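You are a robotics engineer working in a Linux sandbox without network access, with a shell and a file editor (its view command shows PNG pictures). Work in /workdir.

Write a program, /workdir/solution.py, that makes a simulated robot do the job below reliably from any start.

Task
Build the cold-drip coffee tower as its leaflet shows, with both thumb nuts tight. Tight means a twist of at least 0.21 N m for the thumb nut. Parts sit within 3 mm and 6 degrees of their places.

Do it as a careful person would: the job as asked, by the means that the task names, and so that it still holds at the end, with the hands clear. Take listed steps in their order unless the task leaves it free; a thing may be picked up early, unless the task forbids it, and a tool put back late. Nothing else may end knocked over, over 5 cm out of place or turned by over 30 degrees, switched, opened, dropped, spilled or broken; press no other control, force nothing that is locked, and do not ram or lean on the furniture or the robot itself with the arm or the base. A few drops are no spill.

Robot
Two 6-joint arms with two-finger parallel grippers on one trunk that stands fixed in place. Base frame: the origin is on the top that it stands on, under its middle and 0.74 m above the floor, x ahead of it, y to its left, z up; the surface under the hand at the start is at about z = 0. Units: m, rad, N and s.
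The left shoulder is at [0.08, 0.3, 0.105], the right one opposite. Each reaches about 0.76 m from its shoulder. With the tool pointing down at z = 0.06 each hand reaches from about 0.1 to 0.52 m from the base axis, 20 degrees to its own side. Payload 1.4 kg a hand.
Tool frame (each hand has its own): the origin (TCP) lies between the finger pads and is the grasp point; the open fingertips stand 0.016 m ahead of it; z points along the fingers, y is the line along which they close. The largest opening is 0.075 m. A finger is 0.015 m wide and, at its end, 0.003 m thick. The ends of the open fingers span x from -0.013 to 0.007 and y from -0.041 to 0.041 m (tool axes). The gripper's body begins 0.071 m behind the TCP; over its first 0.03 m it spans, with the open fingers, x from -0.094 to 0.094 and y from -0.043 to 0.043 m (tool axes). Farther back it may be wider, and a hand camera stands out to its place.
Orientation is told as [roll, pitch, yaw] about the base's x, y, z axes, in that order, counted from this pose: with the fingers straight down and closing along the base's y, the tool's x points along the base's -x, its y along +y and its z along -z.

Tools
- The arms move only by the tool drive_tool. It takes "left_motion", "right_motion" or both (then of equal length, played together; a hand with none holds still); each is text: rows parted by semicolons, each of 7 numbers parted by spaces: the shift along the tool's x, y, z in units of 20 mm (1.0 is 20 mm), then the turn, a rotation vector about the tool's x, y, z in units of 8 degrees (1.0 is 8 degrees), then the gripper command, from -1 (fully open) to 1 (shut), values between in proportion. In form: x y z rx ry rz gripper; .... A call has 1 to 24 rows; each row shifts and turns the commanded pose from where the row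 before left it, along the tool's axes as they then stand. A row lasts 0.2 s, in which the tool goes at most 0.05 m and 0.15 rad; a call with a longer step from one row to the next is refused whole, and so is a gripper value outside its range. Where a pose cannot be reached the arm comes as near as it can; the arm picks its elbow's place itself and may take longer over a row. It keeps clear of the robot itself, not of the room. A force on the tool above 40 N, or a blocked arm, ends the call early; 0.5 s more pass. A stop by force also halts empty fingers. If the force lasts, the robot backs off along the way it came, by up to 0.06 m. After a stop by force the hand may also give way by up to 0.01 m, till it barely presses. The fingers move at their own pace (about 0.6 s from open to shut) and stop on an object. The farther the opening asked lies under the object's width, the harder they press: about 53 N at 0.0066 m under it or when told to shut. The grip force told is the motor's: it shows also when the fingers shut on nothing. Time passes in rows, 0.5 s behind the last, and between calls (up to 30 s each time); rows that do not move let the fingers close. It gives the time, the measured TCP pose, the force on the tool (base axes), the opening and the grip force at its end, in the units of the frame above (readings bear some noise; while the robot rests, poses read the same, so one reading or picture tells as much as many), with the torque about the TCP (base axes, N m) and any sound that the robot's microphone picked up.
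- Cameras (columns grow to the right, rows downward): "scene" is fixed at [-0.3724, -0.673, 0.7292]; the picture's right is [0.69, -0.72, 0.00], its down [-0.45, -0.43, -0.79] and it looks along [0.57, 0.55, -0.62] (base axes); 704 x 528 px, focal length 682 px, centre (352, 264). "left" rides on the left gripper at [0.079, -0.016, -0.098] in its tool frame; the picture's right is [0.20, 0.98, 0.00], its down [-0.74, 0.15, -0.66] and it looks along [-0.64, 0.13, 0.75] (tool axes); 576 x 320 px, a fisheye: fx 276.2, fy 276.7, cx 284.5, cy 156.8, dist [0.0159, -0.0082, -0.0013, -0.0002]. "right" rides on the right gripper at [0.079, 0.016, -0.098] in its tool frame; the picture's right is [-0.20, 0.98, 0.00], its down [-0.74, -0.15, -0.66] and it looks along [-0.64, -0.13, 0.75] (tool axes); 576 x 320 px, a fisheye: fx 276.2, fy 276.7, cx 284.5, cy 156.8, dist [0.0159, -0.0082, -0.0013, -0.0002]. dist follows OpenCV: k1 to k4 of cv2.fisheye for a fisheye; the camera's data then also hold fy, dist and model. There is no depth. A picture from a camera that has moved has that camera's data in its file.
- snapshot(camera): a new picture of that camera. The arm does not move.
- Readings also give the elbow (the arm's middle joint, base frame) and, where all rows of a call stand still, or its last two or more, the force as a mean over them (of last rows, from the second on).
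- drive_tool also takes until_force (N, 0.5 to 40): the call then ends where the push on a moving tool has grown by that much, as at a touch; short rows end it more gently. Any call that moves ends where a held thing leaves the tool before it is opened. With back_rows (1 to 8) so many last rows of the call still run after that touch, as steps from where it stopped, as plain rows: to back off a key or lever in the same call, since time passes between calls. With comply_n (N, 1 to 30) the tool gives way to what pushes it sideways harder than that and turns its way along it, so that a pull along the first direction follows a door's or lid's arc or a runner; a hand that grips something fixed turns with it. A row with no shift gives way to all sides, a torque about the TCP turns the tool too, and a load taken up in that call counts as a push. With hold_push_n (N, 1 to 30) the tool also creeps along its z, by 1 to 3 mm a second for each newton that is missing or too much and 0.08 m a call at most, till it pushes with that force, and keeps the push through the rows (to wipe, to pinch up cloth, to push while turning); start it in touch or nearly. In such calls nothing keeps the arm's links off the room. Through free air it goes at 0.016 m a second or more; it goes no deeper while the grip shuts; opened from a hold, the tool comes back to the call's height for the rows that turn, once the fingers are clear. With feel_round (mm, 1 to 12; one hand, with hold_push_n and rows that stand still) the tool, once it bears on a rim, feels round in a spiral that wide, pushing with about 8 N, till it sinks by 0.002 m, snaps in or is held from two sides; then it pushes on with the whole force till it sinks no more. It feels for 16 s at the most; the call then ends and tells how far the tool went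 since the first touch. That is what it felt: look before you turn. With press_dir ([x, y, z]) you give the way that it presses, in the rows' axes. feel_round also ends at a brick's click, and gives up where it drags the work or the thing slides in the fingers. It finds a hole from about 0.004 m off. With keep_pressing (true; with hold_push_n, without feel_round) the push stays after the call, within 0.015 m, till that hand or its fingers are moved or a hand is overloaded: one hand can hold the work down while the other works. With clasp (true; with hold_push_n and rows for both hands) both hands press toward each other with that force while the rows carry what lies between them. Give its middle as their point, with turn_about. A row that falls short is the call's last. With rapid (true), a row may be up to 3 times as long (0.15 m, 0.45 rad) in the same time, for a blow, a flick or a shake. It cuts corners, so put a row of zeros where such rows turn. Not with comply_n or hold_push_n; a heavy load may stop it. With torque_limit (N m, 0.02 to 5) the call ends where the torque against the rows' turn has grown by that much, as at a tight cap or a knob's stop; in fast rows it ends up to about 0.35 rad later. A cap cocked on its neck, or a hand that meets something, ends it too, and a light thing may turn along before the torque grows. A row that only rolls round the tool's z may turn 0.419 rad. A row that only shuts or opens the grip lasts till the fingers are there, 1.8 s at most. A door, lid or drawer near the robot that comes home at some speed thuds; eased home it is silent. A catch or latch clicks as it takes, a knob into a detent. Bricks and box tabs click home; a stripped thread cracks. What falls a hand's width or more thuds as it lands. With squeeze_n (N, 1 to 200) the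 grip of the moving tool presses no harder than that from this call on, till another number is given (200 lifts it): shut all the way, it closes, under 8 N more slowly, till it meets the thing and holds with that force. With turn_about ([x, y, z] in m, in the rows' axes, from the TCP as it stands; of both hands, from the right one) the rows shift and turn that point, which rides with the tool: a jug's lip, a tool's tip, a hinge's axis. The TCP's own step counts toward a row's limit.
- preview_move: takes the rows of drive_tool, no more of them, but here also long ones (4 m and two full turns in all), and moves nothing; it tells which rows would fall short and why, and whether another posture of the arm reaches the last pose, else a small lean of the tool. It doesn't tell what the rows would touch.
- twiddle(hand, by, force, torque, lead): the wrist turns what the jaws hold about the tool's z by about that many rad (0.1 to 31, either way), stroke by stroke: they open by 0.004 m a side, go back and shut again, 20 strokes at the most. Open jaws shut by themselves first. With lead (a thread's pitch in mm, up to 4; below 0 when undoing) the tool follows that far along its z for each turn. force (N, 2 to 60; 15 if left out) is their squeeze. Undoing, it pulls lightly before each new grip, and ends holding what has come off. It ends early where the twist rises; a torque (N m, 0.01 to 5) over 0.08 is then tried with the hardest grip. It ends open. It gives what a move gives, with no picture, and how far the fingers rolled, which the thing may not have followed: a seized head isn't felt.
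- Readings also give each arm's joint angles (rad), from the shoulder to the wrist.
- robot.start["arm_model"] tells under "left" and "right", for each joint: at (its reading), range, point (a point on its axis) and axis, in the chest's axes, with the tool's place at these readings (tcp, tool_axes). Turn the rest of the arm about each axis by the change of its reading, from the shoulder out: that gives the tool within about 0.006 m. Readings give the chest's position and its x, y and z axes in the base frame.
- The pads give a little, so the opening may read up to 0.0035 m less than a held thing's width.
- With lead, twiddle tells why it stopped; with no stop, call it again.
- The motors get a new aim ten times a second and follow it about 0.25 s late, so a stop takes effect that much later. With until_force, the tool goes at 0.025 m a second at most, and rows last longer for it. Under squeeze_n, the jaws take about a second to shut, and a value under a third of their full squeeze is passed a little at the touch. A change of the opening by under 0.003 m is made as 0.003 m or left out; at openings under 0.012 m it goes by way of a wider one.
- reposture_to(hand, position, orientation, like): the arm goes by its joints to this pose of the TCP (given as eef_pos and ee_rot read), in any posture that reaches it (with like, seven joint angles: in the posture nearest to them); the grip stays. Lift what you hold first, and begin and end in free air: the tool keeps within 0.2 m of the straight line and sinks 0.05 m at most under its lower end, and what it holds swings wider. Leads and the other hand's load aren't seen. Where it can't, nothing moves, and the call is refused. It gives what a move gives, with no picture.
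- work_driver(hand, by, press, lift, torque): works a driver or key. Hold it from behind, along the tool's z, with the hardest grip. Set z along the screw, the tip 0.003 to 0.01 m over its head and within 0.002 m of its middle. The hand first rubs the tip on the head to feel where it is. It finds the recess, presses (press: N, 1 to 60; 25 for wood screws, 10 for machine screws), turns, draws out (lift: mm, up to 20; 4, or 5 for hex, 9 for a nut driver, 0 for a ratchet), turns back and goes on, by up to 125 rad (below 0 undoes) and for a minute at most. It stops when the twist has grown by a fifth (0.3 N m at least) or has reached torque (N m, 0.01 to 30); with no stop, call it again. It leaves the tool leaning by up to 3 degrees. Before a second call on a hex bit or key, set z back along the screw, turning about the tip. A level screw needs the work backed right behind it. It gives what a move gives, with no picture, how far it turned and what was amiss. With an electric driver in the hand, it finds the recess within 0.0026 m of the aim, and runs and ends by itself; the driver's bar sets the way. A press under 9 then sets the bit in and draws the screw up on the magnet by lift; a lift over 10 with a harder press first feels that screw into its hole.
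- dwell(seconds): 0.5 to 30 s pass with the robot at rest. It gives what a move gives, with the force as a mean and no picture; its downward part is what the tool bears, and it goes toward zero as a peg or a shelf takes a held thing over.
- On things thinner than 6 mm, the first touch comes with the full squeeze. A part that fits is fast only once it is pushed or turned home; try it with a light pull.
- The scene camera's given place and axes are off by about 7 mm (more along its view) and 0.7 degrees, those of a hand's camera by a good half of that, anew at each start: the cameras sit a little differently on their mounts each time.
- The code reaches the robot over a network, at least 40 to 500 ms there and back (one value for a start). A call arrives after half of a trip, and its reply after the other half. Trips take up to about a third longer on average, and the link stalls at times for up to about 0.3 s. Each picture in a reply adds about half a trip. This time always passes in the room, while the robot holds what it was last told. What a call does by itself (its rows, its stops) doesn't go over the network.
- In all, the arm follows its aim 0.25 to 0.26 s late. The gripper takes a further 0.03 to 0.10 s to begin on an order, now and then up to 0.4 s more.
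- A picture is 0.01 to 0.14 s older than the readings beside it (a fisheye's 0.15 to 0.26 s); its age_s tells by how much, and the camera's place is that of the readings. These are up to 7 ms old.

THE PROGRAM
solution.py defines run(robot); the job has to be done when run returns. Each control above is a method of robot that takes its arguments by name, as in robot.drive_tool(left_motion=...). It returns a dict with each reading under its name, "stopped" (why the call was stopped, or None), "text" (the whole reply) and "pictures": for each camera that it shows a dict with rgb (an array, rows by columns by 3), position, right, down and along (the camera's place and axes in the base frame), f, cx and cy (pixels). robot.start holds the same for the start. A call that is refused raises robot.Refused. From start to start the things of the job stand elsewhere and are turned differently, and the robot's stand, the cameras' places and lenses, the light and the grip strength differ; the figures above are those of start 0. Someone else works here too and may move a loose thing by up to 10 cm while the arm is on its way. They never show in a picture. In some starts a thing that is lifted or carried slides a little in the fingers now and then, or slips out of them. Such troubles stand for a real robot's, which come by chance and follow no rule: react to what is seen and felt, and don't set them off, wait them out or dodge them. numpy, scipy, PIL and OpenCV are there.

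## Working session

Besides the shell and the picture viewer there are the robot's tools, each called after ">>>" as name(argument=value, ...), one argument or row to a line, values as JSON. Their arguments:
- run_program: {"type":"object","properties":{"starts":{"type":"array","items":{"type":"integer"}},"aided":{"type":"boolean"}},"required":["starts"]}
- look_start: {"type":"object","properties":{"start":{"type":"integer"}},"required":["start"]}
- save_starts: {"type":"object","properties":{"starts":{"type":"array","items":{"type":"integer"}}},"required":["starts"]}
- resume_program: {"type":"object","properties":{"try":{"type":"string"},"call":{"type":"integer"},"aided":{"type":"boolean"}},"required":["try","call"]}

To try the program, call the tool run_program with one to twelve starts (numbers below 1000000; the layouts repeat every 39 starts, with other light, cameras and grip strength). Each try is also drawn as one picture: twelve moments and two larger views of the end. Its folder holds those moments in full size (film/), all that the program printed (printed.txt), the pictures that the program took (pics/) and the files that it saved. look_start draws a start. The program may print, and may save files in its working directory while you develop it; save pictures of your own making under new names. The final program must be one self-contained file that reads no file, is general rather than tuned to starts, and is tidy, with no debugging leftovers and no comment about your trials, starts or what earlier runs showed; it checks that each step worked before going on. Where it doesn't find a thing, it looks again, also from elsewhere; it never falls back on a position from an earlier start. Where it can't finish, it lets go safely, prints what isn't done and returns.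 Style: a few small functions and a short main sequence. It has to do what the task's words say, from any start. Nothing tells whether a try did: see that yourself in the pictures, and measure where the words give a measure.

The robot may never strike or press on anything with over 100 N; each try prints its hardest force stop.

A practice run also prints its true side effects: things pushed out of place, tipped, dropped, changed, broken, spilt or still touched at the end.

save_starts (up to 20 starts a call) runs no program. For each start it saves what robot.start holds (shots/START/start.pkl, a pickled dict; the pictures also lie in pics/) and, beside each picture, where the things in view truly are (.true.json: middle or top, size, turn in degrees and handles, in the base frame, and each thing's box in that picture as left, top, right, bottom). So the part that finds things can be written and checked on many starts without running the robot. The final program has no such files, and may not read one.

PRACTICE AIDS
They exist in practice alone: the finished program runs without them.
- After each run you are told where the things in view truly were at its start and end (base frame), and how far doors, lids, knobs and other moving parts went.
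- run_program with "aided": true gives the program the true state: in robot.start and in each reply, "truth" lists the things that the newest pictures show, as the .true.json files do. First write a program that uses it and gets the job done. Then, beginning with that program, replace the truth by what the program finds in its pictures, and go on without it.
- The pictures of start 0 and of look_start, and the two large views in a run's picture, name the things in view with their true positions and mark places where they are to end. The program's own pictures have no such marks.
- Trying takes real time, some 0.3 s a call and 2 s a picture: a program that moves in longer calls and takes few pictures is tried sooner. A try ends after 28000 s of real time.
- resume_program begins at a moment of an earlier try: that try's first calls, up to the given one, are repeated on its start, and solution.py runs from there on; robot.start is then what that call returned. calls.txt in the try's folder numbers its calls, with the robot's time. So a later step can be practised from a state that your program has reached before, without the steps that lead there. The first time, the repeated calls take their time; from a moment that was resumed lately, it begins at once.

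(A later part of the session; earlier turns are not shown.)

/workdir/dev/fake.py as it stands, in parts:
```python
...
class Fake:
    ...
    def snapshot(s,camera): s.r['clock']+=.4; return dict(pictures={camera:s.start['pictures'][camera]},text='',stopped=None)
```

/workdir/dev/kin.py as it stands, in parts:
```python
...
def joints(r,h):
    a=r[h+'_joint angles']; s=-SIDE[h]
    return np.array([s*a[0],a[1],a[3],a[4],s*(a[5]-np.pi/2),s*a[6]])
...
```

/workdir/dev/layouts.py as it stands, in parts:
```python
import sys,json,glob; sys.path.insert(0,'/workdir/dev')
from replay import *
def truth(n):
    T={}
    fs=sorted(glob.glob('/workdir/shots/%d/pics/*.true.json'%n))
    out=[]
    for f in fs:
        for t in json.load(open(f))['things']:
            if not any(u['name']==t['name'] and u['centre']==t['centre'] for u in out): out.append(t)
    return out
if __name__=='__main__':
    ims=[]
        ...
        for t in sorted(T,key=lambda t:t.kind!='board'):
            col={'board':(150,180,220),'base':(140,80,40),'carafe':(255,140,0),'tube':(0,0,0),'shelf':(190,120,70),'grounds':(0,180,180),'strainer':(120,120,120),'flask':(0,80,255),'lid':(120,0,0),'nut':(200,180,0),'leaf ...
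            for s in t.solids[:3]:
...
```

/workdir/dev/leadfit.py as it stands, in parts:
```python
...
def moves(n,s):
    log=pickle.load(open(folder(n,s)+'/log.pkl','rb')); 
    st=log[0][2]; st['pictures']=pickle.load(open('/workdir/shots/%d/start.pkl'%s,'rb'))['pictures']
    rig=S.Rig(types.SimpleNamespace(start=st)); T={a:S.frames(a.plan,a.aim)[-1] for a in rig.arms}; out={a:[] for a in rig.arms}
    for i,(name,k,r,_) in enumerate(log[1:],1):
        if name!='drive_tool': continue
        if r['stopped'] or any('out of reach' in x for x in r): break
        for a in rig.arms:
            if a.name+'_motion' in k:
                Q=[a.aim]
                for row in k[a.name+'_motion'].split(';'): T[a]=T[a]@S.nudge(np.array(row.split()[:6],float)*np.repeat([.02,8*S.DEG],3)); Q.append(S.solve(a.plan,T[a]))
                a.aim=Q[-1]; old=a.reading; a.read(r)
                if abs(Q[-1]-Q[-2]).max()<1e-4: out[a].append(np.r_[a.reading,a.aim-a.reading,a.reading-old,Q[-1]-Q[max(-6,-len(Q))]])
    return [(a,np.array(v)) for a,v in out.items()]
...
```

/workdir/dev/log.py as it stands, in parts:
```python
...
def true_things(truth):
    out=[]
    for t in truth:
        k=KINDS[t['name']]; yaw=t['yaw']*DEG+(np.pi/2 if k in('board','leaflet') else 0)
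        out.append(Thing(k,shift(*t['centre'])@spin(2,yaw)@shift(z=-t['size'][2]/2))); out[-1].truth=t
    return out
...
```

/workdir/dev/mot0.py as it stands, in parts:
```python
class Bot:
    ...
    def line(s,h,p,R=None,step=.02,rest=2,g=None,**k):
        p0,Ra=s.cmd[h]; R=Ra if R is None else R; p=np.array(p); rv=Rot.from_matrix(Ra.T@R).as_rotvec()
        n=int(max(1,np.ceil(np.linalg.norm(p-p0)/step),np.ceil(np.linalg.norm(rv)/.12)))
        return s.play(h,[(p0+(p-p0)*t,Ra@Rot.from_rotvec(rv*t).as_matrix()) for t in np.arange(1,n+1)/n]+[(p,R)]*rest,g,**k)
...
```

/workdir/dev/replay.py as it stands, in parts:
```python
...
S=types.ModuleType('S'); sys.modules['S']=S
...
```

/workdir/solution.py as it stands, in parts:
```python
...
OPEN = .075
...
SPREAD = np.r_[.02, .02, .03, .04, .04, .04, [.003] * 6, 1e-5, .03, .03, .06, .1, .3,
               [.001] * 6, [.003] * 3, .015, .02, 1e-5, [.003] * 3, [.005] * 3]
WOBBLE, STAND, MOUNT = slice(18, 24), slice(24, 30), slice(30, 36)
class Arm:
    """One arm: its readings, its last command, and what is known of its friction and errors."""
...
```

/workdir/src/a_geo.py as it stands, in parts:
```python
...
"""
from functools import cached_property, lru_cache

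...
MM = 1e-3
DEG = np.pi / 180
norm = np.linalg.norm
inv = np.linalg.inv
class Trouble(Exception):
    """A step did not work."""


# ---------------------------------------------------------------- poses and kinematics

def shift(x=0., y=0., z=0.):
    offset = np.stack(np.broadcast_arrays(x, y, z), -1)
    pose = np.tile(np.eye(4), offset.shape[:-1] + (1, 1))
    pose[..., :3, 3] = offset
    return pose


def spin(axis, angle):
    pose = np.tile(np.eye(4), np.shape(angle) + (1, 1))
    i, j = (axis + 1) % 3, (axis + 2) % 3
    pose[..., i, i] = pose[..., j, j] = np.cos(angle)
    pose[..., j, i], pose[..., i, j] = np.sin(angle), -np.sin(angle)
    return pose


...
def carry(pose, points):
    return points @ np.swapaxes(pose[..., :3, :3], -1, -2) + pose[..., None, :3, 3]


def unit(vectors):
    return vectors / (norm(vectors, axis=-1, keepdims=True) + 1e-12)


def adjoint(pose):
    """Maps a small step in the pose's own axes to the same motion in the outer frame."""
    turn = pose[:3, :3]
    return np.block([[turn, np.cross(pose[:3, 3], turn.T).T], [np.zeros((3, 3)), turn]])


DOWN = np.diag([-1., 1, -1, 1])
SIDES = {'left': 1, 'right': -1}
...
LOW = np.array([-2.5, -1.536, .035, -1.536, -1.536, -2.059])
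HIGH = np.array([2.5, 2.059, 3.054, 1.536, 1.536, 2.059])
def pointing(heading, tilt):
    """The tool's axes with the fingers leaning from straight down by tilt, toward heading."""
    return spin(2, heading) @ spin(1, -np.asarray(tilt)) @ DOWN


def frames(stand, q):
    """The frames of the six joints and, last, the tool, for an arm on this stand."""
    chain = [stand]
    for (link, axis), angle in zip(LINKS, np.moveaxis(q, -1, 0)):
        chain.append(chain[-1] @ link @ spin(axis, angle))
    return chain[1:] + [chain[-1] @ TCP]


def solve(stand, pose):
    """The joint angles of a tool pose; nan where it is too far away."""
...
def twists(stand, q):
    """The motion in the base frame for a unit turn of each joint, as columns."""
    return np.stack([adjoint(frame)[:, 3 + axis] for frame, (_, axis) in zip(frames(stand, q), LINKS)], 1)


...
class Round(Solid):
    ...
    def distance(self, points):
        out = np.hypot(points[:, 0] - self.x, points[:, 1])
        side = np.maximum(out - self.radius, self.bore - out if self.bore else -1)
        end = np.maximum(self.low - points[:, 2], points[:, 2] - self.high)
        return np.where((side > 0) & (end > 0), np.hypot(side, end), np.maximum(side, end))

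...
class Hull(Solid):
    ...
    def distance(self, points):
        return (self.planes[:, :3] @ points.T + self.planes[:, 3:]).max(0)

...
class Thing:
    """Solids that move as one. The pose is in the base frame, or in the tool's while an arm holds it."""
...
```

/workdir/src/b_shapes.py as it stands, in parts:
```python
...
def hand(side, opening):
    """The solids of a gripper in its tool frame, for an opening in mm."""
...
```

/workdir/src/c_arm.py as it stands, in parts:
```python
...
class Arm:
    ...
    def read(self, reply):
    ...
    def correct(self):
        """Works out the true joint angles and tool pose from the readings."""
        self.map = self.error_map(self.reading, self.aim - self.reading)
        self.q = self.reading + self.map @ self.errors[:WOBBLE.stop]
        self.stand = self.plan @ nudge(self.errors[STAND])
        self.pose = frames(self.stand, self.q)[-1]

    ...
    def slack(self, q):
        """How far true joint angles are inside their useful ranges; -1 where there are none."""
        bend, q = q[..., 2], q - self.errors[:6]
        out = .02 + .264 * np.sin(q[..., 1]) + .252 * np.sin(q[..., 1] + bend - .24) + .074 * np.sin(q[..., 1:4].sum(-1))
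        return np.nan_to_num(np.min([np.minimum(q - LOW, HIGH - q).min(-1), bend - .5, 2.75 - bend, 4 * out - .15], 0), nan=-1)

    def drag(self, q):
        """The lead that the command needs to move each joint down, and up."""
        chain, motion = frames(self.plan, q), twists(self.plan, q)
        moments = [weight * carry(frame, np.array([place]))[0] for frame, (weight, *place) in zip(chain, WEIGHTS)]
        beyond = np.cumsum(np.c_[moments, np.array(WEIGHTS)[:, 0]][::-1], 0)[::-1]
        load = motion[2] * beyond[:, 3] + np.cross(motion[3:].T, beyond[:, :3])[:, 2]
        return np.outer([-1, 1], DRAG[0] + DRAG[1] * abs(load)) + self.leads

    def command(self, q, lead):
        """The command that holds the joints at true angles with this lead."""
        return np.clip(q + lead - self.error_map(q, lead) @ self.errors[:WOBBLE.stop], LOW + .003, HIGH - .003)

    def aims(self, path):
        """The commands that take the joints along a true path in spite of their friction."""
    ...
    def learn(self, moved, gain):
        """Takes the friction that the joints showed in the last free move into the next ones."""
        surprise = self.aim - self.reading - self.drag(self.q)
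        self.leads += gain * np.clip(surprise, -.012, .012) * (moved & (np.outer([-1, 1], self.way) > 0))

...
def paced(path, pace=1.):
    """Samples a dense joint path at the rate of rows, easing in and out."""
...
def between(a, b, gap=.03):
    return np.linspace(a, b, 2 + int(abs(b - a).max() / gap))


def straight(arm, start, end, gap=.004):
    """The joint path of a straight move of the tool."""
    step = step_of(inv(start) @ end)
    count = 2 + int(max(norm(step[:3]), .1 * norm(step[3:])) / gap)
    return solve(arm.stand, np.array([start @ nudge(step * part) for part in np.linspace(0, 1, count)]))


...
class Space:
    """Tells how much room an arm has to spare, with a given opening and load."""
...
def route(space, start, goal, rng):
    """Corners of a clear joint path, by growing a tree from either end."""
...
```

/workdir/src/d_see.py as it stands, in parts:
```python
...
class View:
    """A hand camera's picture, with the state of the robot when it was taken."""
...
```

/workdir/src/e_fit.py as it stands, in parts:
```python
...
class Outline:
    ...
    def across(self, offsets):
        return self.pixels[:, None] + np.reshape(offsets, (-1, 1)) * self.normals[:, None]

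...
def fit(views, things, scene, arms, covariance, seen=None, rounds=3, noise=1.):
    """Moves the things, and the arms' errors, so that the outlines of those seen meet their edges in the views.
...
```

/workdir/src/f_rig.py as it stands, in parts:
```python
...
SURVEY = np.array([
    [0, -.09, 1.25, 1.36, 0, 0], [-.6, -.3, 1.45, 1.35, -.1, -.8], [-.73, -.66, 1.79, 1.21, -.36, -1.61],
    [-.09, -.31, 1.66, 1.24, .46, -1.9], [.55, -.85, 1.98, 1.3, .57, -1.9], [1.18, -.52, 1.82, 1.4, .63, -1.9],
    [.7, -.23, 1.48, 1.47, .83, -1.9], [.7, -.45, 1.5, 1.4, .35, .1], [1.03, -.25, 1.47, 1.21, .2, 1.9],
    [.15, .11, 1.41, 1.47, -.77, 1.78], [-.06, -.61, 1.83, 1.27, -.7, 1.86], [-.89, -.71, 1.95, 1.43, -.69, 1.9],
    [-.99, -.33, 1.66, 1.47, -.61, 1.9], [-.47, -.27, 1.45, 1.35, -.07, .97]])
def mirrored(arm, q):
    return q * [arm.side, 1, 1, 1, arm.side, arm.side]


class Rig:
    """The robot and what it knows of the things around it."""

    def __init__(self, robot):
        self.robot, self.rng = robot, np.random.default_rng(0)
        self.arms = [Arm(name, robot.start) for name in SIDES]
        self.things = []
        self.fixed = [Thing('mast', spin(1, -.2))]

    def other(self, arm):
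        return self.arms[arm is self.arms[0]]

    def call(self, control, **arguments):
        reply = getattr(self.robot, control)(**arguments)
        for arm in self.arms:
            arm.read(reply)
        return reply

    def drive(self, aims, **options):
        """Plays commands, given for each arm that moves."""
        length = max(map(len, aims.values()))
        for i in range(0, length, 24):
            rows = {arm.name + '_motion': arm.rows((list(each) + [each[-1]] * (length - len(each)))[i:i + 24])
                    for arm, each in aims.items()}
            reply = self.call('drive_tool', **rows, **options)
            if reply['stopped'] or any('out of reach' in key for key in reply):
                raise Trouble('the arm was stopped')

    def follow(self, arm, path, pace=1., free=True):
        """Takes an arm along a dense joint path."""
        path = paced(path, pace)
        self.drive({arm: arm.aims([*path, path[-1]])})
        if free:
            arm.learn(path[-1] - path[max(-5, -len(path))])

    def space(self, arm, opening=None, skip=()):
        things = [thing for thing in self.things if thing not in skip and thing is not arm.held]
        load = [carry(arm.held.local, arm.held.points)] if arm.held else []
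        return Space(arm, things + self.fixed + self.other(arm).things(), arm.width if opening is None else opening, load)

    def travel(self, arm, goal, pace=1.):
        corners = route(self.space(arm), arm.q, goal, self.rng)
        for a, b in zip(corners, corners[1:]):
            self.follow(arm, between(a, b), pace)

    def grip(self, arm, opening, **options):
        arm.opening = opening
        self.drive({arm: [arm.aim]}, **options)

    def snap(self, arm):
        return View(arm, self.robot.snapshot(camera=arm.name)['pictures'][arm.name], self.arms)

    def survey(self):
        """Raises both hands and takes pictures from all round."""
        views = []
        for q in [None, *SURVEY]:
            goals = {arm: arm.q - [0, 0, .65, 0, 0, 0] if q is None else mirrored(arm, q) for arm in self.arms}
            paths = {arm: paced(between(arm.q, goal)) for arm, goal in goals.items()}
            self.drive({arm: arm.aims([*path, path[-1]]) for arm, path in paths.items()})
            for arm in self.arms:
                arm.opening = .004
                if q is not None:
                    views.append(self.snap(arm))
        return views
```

View /tmp/m.png

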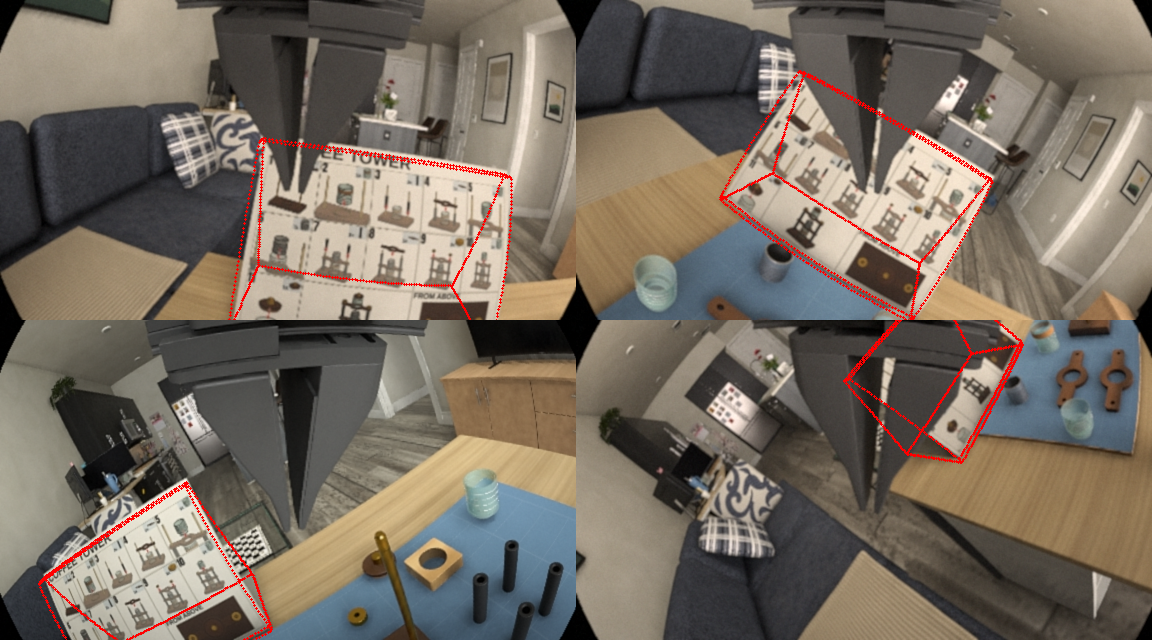

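```bash
cd /workdir; python3 - <<'E'
p='/workdir/src/f_rig.py'; s=open(p).read()
a=s.index("class Rig:")
s=s[:a]+'''class Rig:
    """The robot and what it knows of the things around it."""

    def __init__(self, robot):
        self.robot, self.rng = robot, np.random.default_rng(0)
        self.arms = [Arm(name, robot.start) for name in SIDES]
        self.things, self.support, self.covariance = [], {}, np.diag(np.tile(SPREAD, 2) ** 2)
        self.fixed = [Thing('mast', spin(1, -.2)), Thing('table', shift())]

    def other(self, arm):
        return self.arms[arm is self.arms[0]]

    def call(self, control, **arguments):
        reply = getattr(self.robot, control)(**arguments)
        for number, arm in enumerate(self.arms):
            before = arm.reading
            arm.read(reply)
            keep, wobble = np.exp(-norm(arm.reading - before) / .25), number * len(SPREAD) + np.r_[WOBBLE]
            self.covariance[wobble] *= keep
            self.covariance[:, wobble] *= keep
            self.covariance[wobble, wobble] += (1 - keep ** 2) * SPREAD[WOBBLE] ** 2
            arm.errors[WOBBLE] *= keep
            arm.correct()
        return reply

    # ---- moving

    def drive(self, aims, **options):
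        """Plays commands, given for each arm that moves."""
        length = max(map(len, aims.values()))
        for i in range(0, length, 24):
            rows = {arm.name + '_motion': arm.rows((list(each) + [each[-1]] * (length - len(each)))[i:i + 24])
                    for arm, each in aims.items()}
            reply = self.call('drive_tool', **rows, **options)
            if reply['stopped'] or any('out of reach' in key for key in reply):
                for arm in aims:
                    self.relax(arm)
                raise Stopped(reply['stopped'] or 'a pose was out of reach')

    def relax(self, arm):
        """Makes the place where an arm stands its command."""
        q = np.clip(arm.reading, LOW + .005, HIGH - .005)
        pose = frames(arm.plan, q)[-1] @ DOWN
        arm.aim = q
        self.call('reposture_to', hand=arm.name, position=pose[:3, 3].tolist(),
                  orientation=Rotation.from_matrix(pose[:3, :3]).as_euler('xyz').tolist())

    def follow(self, arm, *paths, pace=1., free=True, **options):
        """Takes an arm along dense joint paths, one after the other."""
        path = np.vstack([paced(each, pace) for each in paths])
        if not np.isfinite(path).all():
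            raise Trouble('a pose is out of reach')
        self.drive({arm: arm.aims([*path, path[-1]])}, **options)
        if free:
            arm.learn(abs(path[-1] - path[max(-6, -len(path))]) > .01, .3)

    def slide(self, arm, goal, **options):
        self.follow(arm, straight(arm, arm.pose, goal), **options)

    def creep(self, arm, goal, points, tolerance):
        """Brings an arm the last millimetres to a tool pose, judged at some points, reversing few joints."""
        target = solve(arm.stand, goal)
        weights = [np.c_[np.eye(3), np.cross(point, np.eye(3))] * [[1], [1], [.5]] / len(points) ** .5 for point in points]
        effect = np.vstack(weights + [.04 * np.eye(6)[3:]]) @ twists(arm.stand, target)
        levers, stuck = norm(effect, axis=0), np.zeros(6, bool)
        for _ in range(7):
            miss = effect @ (target - arm.q)
            if not norm(miss) > tolerance:
                break
            options = []
            for flips in np.ndindex(*[2] * 6):
                way = np.where(arm.way < 0, -1, 1) * (1 - 2 * np.array(flips))
                step, rest = nnls(np.vstack([effect * way, np.diag(.15 * levers)]), np.r_[miss, np.zeros(6)])
                options.append((np.hypot(rest, .0015 * norm(levers * flips)), step * way))
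            step = min(options, key=lambda option: option[0])[1]
            step[abs(step) * levers < .05 * MM] = 0
            way, before = np.sign(step), arm.reading
            turned = np.where(way < 0, *arm.drag(arm.q)) - .002 * way
            lead = np.where(way * arm.way < 0, turned, arm.aim - arm.reading + .0015 * way * stuck)
            arm.way = np.where(way, way, arm.way)
            self.drive({arm: [arm.command(arm.q + step, lead)] * 2})
            moved = (arm.reading - before) * way
            stuck = moved < .3 * abs(step)
            arm.learn(moved > .0012, .6)

    def space(self, arm, opening=None, skip=(), more=()):
        things = [thing for thing in self.things if thing not in skip and thing is not arm.held]
        load = [carry(arm.held.local, arm.held.points)] if arm.held else []
        things += self.fixed[:1] + self.other(arm).things() + list(more)
        return Space(arm, things, opening or max(arm.width, arm.opening), load)

    def travel(self, arm, goal, first=()):
        """Takes an arm to joint angles by a clear way, after some first paths."""
        corners = route(self.space(arm), first[-1][-1] if first else arm.q, goal, self.rng)
        self.follow(arm, *first, *map(between, corners, corners[1:]))

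    def grip(self, arm, opening, **options):
        arm.opening = opening
        self.drive({arm: [arm.aim]}, **options)

    # ---- seeing

    def snap(self, arm):
        return View(arm, self.robot.snapshot(camera=arm.name)['pictures'][arm.name], self.arms)

    def survey(self):
        """Raises both hands and takes pictures from all round."""
        views = []
        for q in [None, *SURVEY]:
            goals = {arm: arm.q - [0, 0, .65, 0, 0, 0] if q is None else mirrored(arm, q) for arm in self.arms}
            paths = {arm: paced(between(arm.q, goal)) for arm, goal in goals.items()}
            self.drive({arm: arm.aims([*path, path[-1]]) for arm, path in paths.items()})
            for arm in self.arms:
                arm.opening = .004
                if q is not None:
                    views.append(self.snap(arm))
        return views

    def doubt(self, thing, spread, frame=None, fresh=False):
        """Adds doubt about a thing's pose, in the axes of a frame given in its own; fresh forgets the old."""
        if thing not in self.things:
            self.things.append(thing)
            self.covariance = block_diag(self.covariance, np.zeros((6, 6)))
        own = 2 * len(SPREAD) + 6 * self.things.index(thing) + np.arange(6)
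        if fresh:
            self.covariance[own] = self.covariance[:, own] = 0
        root = (np.eye(6) if frame is None else adjoint(frame)) * np.multiply(spread, [MM] * 3 + [DEG] * 3)
        self.covariance[np.ix_(own, own)] += root @ root.T + 1e-12 * np.eye(6)

    def absorb(self, views, rounds=4):
        """Brings the arms' errors and all poses up to date with some pictures."""
        self.covariance, self.support = fit(views, self.things, self.things + self.fixed, self.arms, self.covariance,
                                            rounds=rounds, noise=2.)

    def look(self, *arms):
        for thing in self.things:
            self.doubt(thing, (.1, .1, .03, .02, .02, .05))
        self.views = [self.snap(arm) for arm in arms]
        self.absorb(self.views)
'''
open(p,'w').write(s)
p='/workdir/src/a_geo.py'; s=open(p).read()
s=s.replace('''    """A step did not work."""
''','''    """A step did not work."""


class Stopped(Trouble):
    """A move ended early."""
''').replace("from functools import","from collections import namedtuple\nfrom functools import")
open(p,'w').write(s)
E
cat > src/g_plan.py <<'E'


# ---------------------------------------------------------------- planning

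# The leaflet's steps. In mm on the base: where a part goes, the height at which it rests, the height at
# which it begins to fit closely, and how far it may slide home by itself; then the part that centres it.
Step = namedtuple('Step', 'kind x seat rim drop within')
STEPS = [Step('carafe', 0, 25, 28, 0, None),
         Step('tube', -75, 25, 219, 45, None), Step('tube', 75, 25, 219, 45, None),
         Step('shelf', 0, 105, 219, 30, None),
         Step('grounds', 0, 99, 115, 0, None), Step('strainer', 0, 117, 153, 12, 'grounds'),
         Step('tube', -75, 115, 219, 20, None), Step('tube', 75, 115, 219, 20, None),
         Step('shelf', 0, 195, 219, 0, None),
         Step('nut', -75, 216, 219, 0, None), Step('nut', 75, 216, 219, 0, None),
         Step('flask', 0, 184.5, 194.5, 0, None), Step('lid', 0, 256, 263, 0, 'flask')]
# How round parts are held, in mm: their width, the point of the fingers that meets their axis, and its heights.
HOLDS = {'carafe': (58, 0, (36, 50)), 'tube': (18, 6, (65, 71)), 'grounds': (52, 0, (36, 44)),
         'strainer': (43.4, 7, (37, 42)), 'flask': (58, 0, (48, 62)), 'lid': (18, 9, (24, 27)),
         'nut': (27.6, 10, (10, 11.5, 13))}
PARK = np.array([1.1, -.45, 1.5, 1.3, 0, 0])
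UP = np.array([0, 0, 1.])


def grasps(kind):
    """Tool poses in a part's own frame, with their costs, for each width between the fingers."""
    if kind == 'shelf':
        arms = [(x, 0, heading) for x in (46, 57) for heading in (0, np.pi)]
        ring = [(28.7 * np.cos(a), 28.7 * np.sin(a), a + side * np.pi / 2) for a in np.arange(50, 131, 10) * DEG for side in (-1, 1)]
        sets = [(28, 10, (10, 12), arms, 0), (16, 10, (10, 12), ring, 1)]
    else:
        sets = [(*HOLDS[kind], [(0, 0, 0)], 0)]
    for width, depth, heights, spots, cost in sets:
        options = [(shift(x * MM, y * MM, z * MM) @ pointing(heading, tilt * DEG) @ shift(MM, 0, -depth * MM),
                    cost + (z - heights[0]) / heights[0] * 3 + (tilt / 70) ** 2)
                   for x, y, heading in spots for z in heights for tilt in range(-100, 101, 5)]
        yield width * MM, *map(np.array, zip(*options))


def turns(kind, gap=10):
    """The turns about its axis that leave a part as it is."""
    return spin(2, np.arange(0, 360, 180 if kind == 'shelf' else gap) * DEG)


def spread(width):
    """The opening that clears a part."""
    return min(OPEN, width + (.013 if width < .017 else .02))


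def backed(poses, distance):
    """Tool poses drawn back and up."""
    return shift(*np.moveaxis(distance * unit(UP - poses[..., :3, 2]), -1, 0)) @ poses


def tighter(space, poses, ease):
    """Lowers the ease of each way, which is 0 where it is blocked, to what these tool poses on it leave."""
    ease, open_ = ease.copy(), ease > 0
    q = solve(space.arm.stand, poses[open_])
    ease[open_] = np.minimum(ease[open_], np.maximum(np.minimum(space(q) / .003, (space.arm.slack(q) - .035) / .08), 0))
    return ease


def strain(ease):
    return np.where(ease > 0, 3 * np.exp(-ease), np.inf)


def pick_costs(space, tools):
    """What it costs to come to each tool pose, and to lift a part from there."""
    ease = np.full(tools.shape[:-2], 9.)
    for poses in tools, backed(tools, .02), backed(tools, .05), shift(z=.035) @ tools:
        ease = tighter(space, poses, ease)
    return strain(ease)


def put_costs(space, tools, axis, step):
    """What it costs to lower a part along an axis to each tool pose, and how far above it to let go."""
    ease, best, drop = np.full(tools.shape[:-2], 9.), np.full(tools.shape[:-2], np.inf), np.zeros(tools.shape[:-2])
    top = step.rim - step.seat + 20
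    for height in np.r_[np.linspace(top, step.drop, 2 + int(top / 35))[:-1], np.linspace(step.drop, 0, 1 + step.drop // 6)]:
        poses = shift(*axis * height * MM) @ tools
        ease = tighter(space, poses, ease)
        if height <= step.drop:
            cost = strain(tighter(space, backed(poses, .045), tighter(space, backed(poses, .02), ease))) + height / 12
            best, drop = np.minimum(best, cost), np.where(cost < best, height * MM, drop)
    return best, drop


def seat(rig, step):
    """The pose in which a step's part rests in the tower."""
    base = rig.one('base')
    x, y = rig.one(step.within).local[:2, 3] if step.within else (step.x * MM, 0)
    return base.pose @ shift(x, y, step.seat * MM)


def lone_space(rig, arm, opening):
    """The room of an empty hand while the other arm is parked."""
    other = rig.other(arm)
    things = [thing for thing in rig.things if thing is not arm.held]
    return Space(arm, things + rig.fixed[:1] + other.things(mirrored(other, PARK)), opening)


Grasp = namedtuple('Grasp', 'cost arm thing pose width')


def choose_grasp(rig, things, step):
    """The cheapest way to take one of the things such that it can be put in the step's place."""
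    options, place = [Grasp(np.inf, *[None] * 4)], seat(rig, step)
    for arm in rig.arms:
        for width, poses, costs in grasps(step.kind):
            space, turned = lone_space(rig, arm, spread(width)), turns(step.kind)[:, None] @ poses
            costs = costs + put_costs(space, place @ turned, place[:3, 2], step)[0].min(0)
            turned, costs = turned[:, costs < np.inf], costs[costs < np.inf]
            for thing in things if len(costs) else ():
                total = costs + pick_costs(space, thing.pose @ turned)
                best = np.unravel_index(total.argmin(), total.shape)
                options.append(Grasp(total[best], arm, thing, turned[best], width))
    return min(options, key=lambda option: option.cost)


def vantage(rig, arm, points, keep_clear=(), across=None):
    """Joint angles from which an arm's camera has a good view of some points, best at right angles to a line."""
    count, rng, middle = 6000, rig.rng, np.mean(points, 0)
    sight = unit(np.c_[rng.uniform(-.8, .8, count), rng.uniform(-.35, .1, count), np.ones(count)])
    reach = rng.uniform(.12, .32, count)
    tools = shift(*middle) @ pointing(rng.uniform(-2.6, 2.6, count), rng.uniform(-.9, 1.1, count)) @ spin(0, rng.normal(0, .25, count))
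    tools = tools @ shift(*-carry(arm.camera, sight * reach[:, None]).T)
    q, cameras = solve(arm.stand, tools), tools @ arm.camera
    seen, lines = carry(inv(cameras), np.array(points)), unit(middle - cameras[:, :3, 3])
    cost = reach / .06 + ((lines[:, 2] + .35) / .3) ** 2 + np.nan_to_num(abs(q - arm.q).max(1))
    cost += 0 if across is None else 4 * (unit(lines[:, :2]) @ unit(across[:2])) ** 2
    cost += 3 * (abs(seen[..., :2]) > seen[..., 2:] * [1.2, .5]).any(-1).sum(1)
    order = [i for i in np.argsort(cost + 99 * (arm.slack(q) < .06))[:500]]
    order = np.array(order)[rig.space(arm, more=keep_clear)(q[order]) > .012][:60]
    screens = [thing for thing in rig.things if thing.kind not in ('board', 'leaflet')] + rig.other(arm).things()
    for i in order:
        eye, own = cameras[i, :3, 3], Thing('hand', tools[i], hand(arm.side, 4))
        rays = np.vstack([point + np.outer(np.linspace(.03, norm(eye - point) - .025, 30), unit(eye - point)) for point in points])
        gaps = np.min([thing.distance(rays) for thing in screens + [own]], 0).reshape(len(points), -1).min(1)
        cost[i] += 5 * np.clip(1 - gaps / .008, 0, 1).sum()
    if not len(order):
        raise Trouble('no place to look from')
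    return q[order[cost[order].argmin()]]
E
python3 - <<'E'
p='/workdir/src/f_rig.py'; s=open(p).read()
s=s.replace('''    def call(self''','''    def one(self, kind):
        return next(thing for thing in self.things if thing.kind == kind)

    def call(self''')
open(p,'w').write(s)
E
cat > dev/plantest.py <<'E'
import sys; sys.path.insert(0,'/workdir/dev')
from layouts import *
def setup(n):
    st=pickle.load(open('/workdir/shots/%d/start.pkl'%n,'rb')); rig=S.Rig(types.SimpleNamespace(start=st))
    for t in S.true_things(truth(n)):
        if t.kind=='board': t.local[2,3]=0
        if t.truth['tilt']>1 and t.kind!='board': t.local[2,3]=max(t.local[2,3],.01)
        rig.doubt(t,[1]*6)
    for a in rig.arms: a.errors[S.STAND][4]=-.016; a.correct()
    return rig
if __name__=='__main__':
  for n in map(int,sys.argv[1:]):
    rig=setup(n); base=rig.one('base'); out=[]; t0=time.time()
    for step in S.STEPS:
        loose=[t for t in rig.things if t.kind==step.kind and not t.holder]; g=S.choose_grasp(rig,loose,step); t=g.thing or loose[0]; P=S.seat(rig,step)
        if g.cost<np.inf:
            c,d=S.put_costs(S.lone_space(rig,g.arm,S.spread(g.width)),P@S.turns(step.kind)@g.pose,P[:3,2],step)
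            out.append('%s%s %.1f t%d%s%s'%(step.kind[:2],g.arm.name[0].upper(),g.cost,round(np.degrees(np.arctan2(-g.pose[2,0],-g.pose[2,2]))),' d%d'%(d[c.argmin()]*1e3) if d[c.argmin()] else '',' ring' if g.width<.017 else ''))
        else: out.append(step.kind[:2]+' XXXX')
        t.holder=base; t.local=S.inv(base.pose)@P@S.shift(z=-.011*(step.kind=='nut'))
    print(n,'%.0fs'%(time.time()-t0),' | '.join(out),flush=True)
E
export OMP_NUM_THREADS=1 OPENBLAS_NUM_THREADS=1; (python3 dev/plantest.py 35 0 1 2 3 4 5 6 7 8 9 10 11 12 13 14 15 16 17 > /tmp/p1.txt 2>&1 &) ; timeout 560 python3 dev/plantest.py 18 19 20 21 22 23 24 25 26 27 28 29 31 32 33 34 36 37 38 > /tmp/p2.txt 2>&1; cat /tmp/p1.txt /tmp/p2.txt
```

```text
35 17s caL 1.0 t-40 | tuL 1.2 t65 | tuL 1.5 t65 | shR 4.1 t35 ring | grL 1.2 t30 | stL 1.2 t35 | tuR 0.7 t45 | tuR 0.8 t50 | shL 3.5 t45 | nuR 2.9 t40 | nuR 3.1 t40 | flR 1.0 t40 | liR 3.3 t50
0 12s caL 2.1 t-35 | tuL 1.2 t65 | tuL 1.5 t65 | shR 4.1 t35 ring | grR 1.2 t25 | stR 1.2 t35 | tuR 0.7 t45 | tuR 0.7 t45 | shR 3.9 t45 | nuR 2.9 t40 | nuR 3.0 t40 | flR 1.0 t40 | liR 3.3 t50
1 8s caL 0.9 t-20 | tuR 1.2 t65 | tuR 1.4 t65 | shL 5.0 t35 ring | grL 3.9 t20 | stL 1.1 t25 | tuR 1.1 t60 | tuL 0.8 t50 | shL 3.3 t35 | nuR 3.3 t50 | nu XXXX | flL 1.2 t45 | li XXXX
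2 13s caR 0.9 t-25 | tuL 1.2 t65 | tuL 1.2 t65 | shR 2.7 t40 ring | grL 1.3 t30 | stL 1.1 t30 | tuR 0.9 t50 | tuR 0.7 t45 | shR 3.1 t35 | nuL 3.1 t45 | nuR 2.9 t40 | flR 1.0 t40 | liR 3.3 t50
3 10s caL 1.7 t-5 | tuL 1.9 t65 | tuR 1.2 t65 | shL 3.0 t35 ring | grL 1.2 t25 | stL 1.1 t25 | tuL 0.8 t50 | tuL 0.7 t45 | shL 4.4 t40 ring | nuL 3.2 t45 | nuL 3.0 t40 | flL 1.0 t40 | liL 3.3 t50
4 12s caR 1.4 t-30 | tuL 1.2 t65 | tuR 1.5 t65 | shR 4.1 t35 ring | grR 1.2 t25 | stR 2.8 t55 | tuR 0.8 t45 | tuR 1.4 t50 | shR 3.9 t45 | nuR 2.9 t40 | nuR 3.0 t40 | flR 1.0 t40 | liR 3.3 t50
5 13s caL 0.9 t-35 | tuL 1.2 t65 | tuL 1.4 t65 | shR 3.4 t45 ring | grL 1.2 t25 | stR 1.0 t20 | tuL 0.7 t45 | tuR 0.8 t45 | shL 3.4 t40 | nuR 2.9 t40 | nuR 3.1 t40 | flR 1.0 t40 | liR 3.3 t50
6 15s caL 0.9 t-35 | tuL 1.3 t65 | tuR 1.2 t65 | shL 4.1 t35 ring | grL 1.2 t25 | stL 1.1 t25 | tuL 0.7 t45 | tuL 0.7 t45 | shL 3.3 t40 | nuL 3.0 t40 | nu XXXX | flL 1.0 t40 | liL 3.3 t45
7 16s caL 1.5 t-25 | tuL 1.2 t65 | tuL 1.5 t65 | shR 2.6 t40 ring | grL 1.2 t30 | stL 1.2 t35 | tuR 0.7 t45 | tuR 0.8 t50 | shL 3.5 t45 | nuR 2.9 t40 | nuL 3.5 t50 | flR 1.0 t40 | liR 3.3 t50
8 15s caL 0.9 t-40 | tuL 1.2 t65 | tuL 1.5 t65 | shR 6.5 t45 ring | grL 1.6 t30 | stL 1.2 t35 | tuR 0.7 t45 | tuR 0.7 t45 | shL 0.7 t35 | nuL 2.9 t40 | nuR 3.0 t40 | flR 1.0 t40 | liR 3.3 t50
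9 14s caL 1.8 t-5 | tuL 1.9 t65 | tuR 1.2 t65 | shL 4.4 t40 ring | grL 1.2 t25 | stL 1.1 t25 | tuL 0.8 t50 | tuL 0.7 t45 | shL 4.5 t35 ring | nuL 3.2 t45 | nuR 2.1 t45 | flR 1.2 t55 | liL 3.3 t50
10 17s caL 1.4 t-30 | tuL 1.2 t65 | tuL 1.5 t65 | shR 4.2 t35 ring | grL 1.2 t30 | stL 1.1 t30 | tuL 0.7 t45 | tuR 0.7 t45 | shL 3.2 t35 | nuR 2.9 t40 | nuR 3.0 t40 | flR 1.0 t40 | liL 3.3 t50
11 16s caL 3.0 t-35 | tuR 1.5 t65 | tuR 1.2 t65 | shL 4.2 t35 ring | grL 1.2 t25 | stL 1.1 t25 | tuR 0.9 t55 | tuR 0.7 t45 | shL 3.4 t40 | nuR 3.3 t50 | nuR 2.9 t40 | flR 1.0 t40 | liR 3.3 t50
12 17s caL 2.8 t15 | tuL 1.2 t65 | tuL 1.2 t65 | shR 2.6 t40 ring | grL 1.2 t25 | stL 1.1 t25 | tuL 0.7 t45 | tuR 0.7 t45 | shR 4.3 t40 ring | nuR 3.0 t40 | nuR 3.0 t40 | flL 1.0 t40 | liR 3.2 t45
13 16s caR 1.7 t-40 | tuL 1.9 t65 | tuL 1.2 t65 | shR 4.1 t35 ring | grL 1.7 t55 | stL 1.1 t30 | tuR 0.7 t45 | tuR 0.8 t50 | shR 3.5 t40 | nuR 2.9 t40 | nuR 3.2 t45 | flR 1.0 t40 | liR 3.3 t50
14 12s caR 2.8 t15 | tuL 1.2 t65 | tuL 1.2 t65 | shR 4.1 t35 ring | grL 1.2 t25 | stL 1.1 t25 | tuR 0.7 t45 | tuR 0.7 t45 | shL 4.1 t35 ring | nuR 2.9 t40 | nuL 2.9 t40 | flR 1.0 t40 | liR 3.3 t50
15 13s caR 1.1 t-35 | tuL 1.5 t65 | tuL 1.2 t65 | shR 4.3 t35 ring | grL 1.2 t25 | stL 1.1 t25 | tuL 0.9 t55 | tuR 0.7 t45 | shL 4.2 t35 ring | nuR 3.3 t45 | nuR 3.0 t40 | flL 1.0 t40 | liR 3.3 t55
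16 13s caL 1.7 t-5 | tuR 1.2 t65 | tuR 1.5 t65 | sh XXXX | grL 1.9 t50 | stL 1.1 t25 | tuR 0.7 t45 | tuL 0.8 t50 | sh XXXX | nuR 2.9 t40 | nuL 3.2 t45 | flR 1.0 t40 | liR 3.3 t50
18 19s caR 2.1 t-5 | tuL 1.2 t65 | tuL 1.4 t65 | shR 4.1 t35 ring | grL 1.2 t25 | stL 1.1 t25 | tuL 0.7 t45 | tuR 0.7 t45 | shR 3.5 t40 | nuL 2.9 t40 | nuR 3.0 t40 | flR 1.0 t40 | liR 3.3 t50
19 15s caL 2.8 t15 | tuL 1.2 t65 | tuL 1.5 t65 | shL 4.4 t40 ring | grR 1.2 t25 | stL 1.1 t30 | tuR 0.7 t45 | tuR 0.7 t45 | shR 3.4 t40 | nuL 3.0 t40 | nuR 3.0 t40 | flR 1.0 t40 | liR 3.3 t45
20 15s caL 0.9 t-40 | tuR 1.5 t65 | tuR 1.2 t65 | shL 4.1 t35 ring | grL 1.2 t25 | stL 1.0 t20 | tuL 0.8 t50 | tuL 0.7 t45 | shL 3.5 t40 | nuR 1.7 t50 | nuR 3.0 t40 | flL 1.0 t40 | liL 3.3 t50
21 16s caR 1.4 t-35 | tuL 1.2 t65 | tuL 1.5 t65 | shR 4.1 t35 ring | grR 1.2 t25 | stL 1.1 t30 | tuR 0.7 t45 | tuR 0.8 t50 | shL 3.5 t45 | nuR 2.9 t40 | nuR 3.1 t40 | flR 1.0 t40 | liR 3.3 t50
22 14s caL 1.4 t-35 | tuR 1.3 t65 | tuR 1.5 t65 | shL 4.2 t35 ring | grL 1.2 t25 | stL 1.1 t25 | tuL 0.7 t45 | tuR 0.8 t50 | shL 2.3 t30 | nuL 3.0 t40 | nuR 3.0 t40 | flR 1.0 t40 | liR 3.2 t45
23 14s caL 1.0 t-35 | tuL 1.2 t65 | tuL 1.5 t65 | shR 4.2 t35 ring | grL 1.2 t30 | stL 1.2 t35 | tuR 0.7 t45 | tuR 0.9 t50 | shR 4.1 t40 | nuR 3.0 t40 | nuR 3.3 t45 | flR 1.0 t40 | liR 3.3 t50
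24 10s caR 1.0 t-35 | tuL 1.2 t65 | tuR 1.5 t65 | shR 4.3 t40 ring | grR 1.2 t25 | stR 1.1 t25 | tuR 0.8 t45 | tuR 1.8 t50 | shR 3.4 t40 | nuR 2.9 t40 | nuR 3.1 t45 | flR 1.9 t35 | liR 3.3 t50
25 14s caL 2.7 t10 | tuL 1.4 t65 | tuL 1.6 t65 | shR 3.1 t40 ring | grR 1.2 t25 | stL 1.1 t25 | tuL 0.8 t50 | tuR 0.7 t45 | shL 4.2 t35 ring | nuR 3.3 t45 | nuR 2.9 t40 | flR 1.0 t40 | liR 3.3 t50
26 14s caL 1.3 t-40 | tuL 1.2 t65 | tuL 1.2 t65 | shL 4.6 t-35 | grL 1.2 t25 | stL 1.1 t25 | tuL 0.7 t45 | tuR 0.7 t45 | shL 2.9 t35 ring | nuR 3.0 t40 | nuR 3.0 t40 | flR 1.0 t40 | liR 3.3 t50
27 14s caL 2.6 t-10 | tuL 1.3 t65 | tuR 1.2 t65 | shL 4.1 t35 ring | grL 1.2 t25 | stL 1.1 t25 | tuL 0.7 t45 | tuR 0.7 t45 | shR 3.5 t45 | nuL 3.0 t40 | nuR 2.9 t40 | flL 1.0 t40 | liR 3.3 t50
28 14s caL 2.1 t-20 | tuL 1.5 t65 | tuL 1.2 t65 | shR 4.2 t35 ring | grL 1.3 t30 | stL 1.2 t35 | tuR 0.7 t45 | tuR 0.7 t45 | shL 3.4 t40 | nuR 3.0 t40 | nuR 2.9 t40 | flR 1.0 t40 | liR 3.3 t45
29 15s caL 1.0 t-35 | tuR 1.2 t65 | tuR 1.5 t65 | shL 4.3 t35 ring | grL 1.2 t25 | stL 1.1 t25 | tuR 0.7 t45 | tuL 1.1 t50 | shL 4.4 t40 ring | nuR 3.0 t40 | nuL 3.4 t45 | flL 1.1 t40 | liL 3.3 t55
31 14s caL 0.9 t-40 | tuL 1.5 t65 | tuL 1.2 t65 | shL 2.6 t40 ring | grR 1.3 t30 | stL 1.1 t25 | tuL 0.9 t55 | tuR 0.7 t45 | shL 3.3 t40 | nuR 3.4 t45 | nuR 3.0 t40 | flL 1.0 t40 | liR 3.5 t50
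32 13s caR 0.9 t-40 | tuL 1.4 t65 | tuL 1.5 t65 | shR 4.2 t35 ring | grR 1.2 t25 | stL 1.1 t25 | tuL 0.7 t45 | tuL 0.8 t50 | shL 4.6 t45 ring | nuL 2.9 t40 | nuR 3.0 t40 | flR 1.0 t40 | liL 3.3 t45
33 12s caR 1.4 t-30 | tuL 1.2 t65 | tuL 1.2 t65 | shL 4.3 t40 ring | grR 1.2 t25 | stL 1.1 t30 | tuR 0.7 t45 | tuR 0.7 t45 | shR 3.4 t40 | nuR 3.0 t40 | nuR 3.0 t40 | flR 1.0 t40 | liR 3.2 t45
34 11s caL 1.7 t-5 | tuR 1.5 t65 | tuR 1.2 t65 | shL 4.2 t35 ring | grL 1.2 t25 | stL 1.1 t25 | tuL 0.8 t50 | tuL 0.7 t45 | shL 4.3 t35 ring | nuL 2.7 t40 | nuL 3.0 t40 | flR 1.2 t50 | liL 3.3 t50
36 7s caL 1.2 t-30 | tuR 1.2 t65 | tuR 1.2 t65 | shL 6.2 t30 ring | grL 1.3 t25 | stL 2.0 t25 | tuR 0.9 t55 | tuL 0.8 t50 | shL 3.6 t40 | nuR 3.2 t45 | nu XXXX | flR 1.2 t50 | liR 4.5 t55
37 10s caL 0.8 t-25 | tuL 1.5 t65 | tuL 2.2 t65 | shL 4.2 t35 ring | grL 1.2 t25 | stL 1.1 t25 | tuR 0.7 t45 | tuL 1.0 t55 | shL 3.4 t40 | nuR 1.2 t40 | nuR 3.2 t45 | flR 1.0 t40 | liL 3.3 t50
38 13s caR 1.0 t-40 | tuL 1.5 t65 | tuR 1.2 t65 | shL 4.1 t35 ring | grL 1.2 t25 | stL 1.1 t25 | tuL 0.7 t45 | tuL 0.7 t45 | shL 4.1 t35 ring | nuL 3.0 t40 | nuR 2.9 t40 | flR 1.0 t40 | liR 3.3 t50
```

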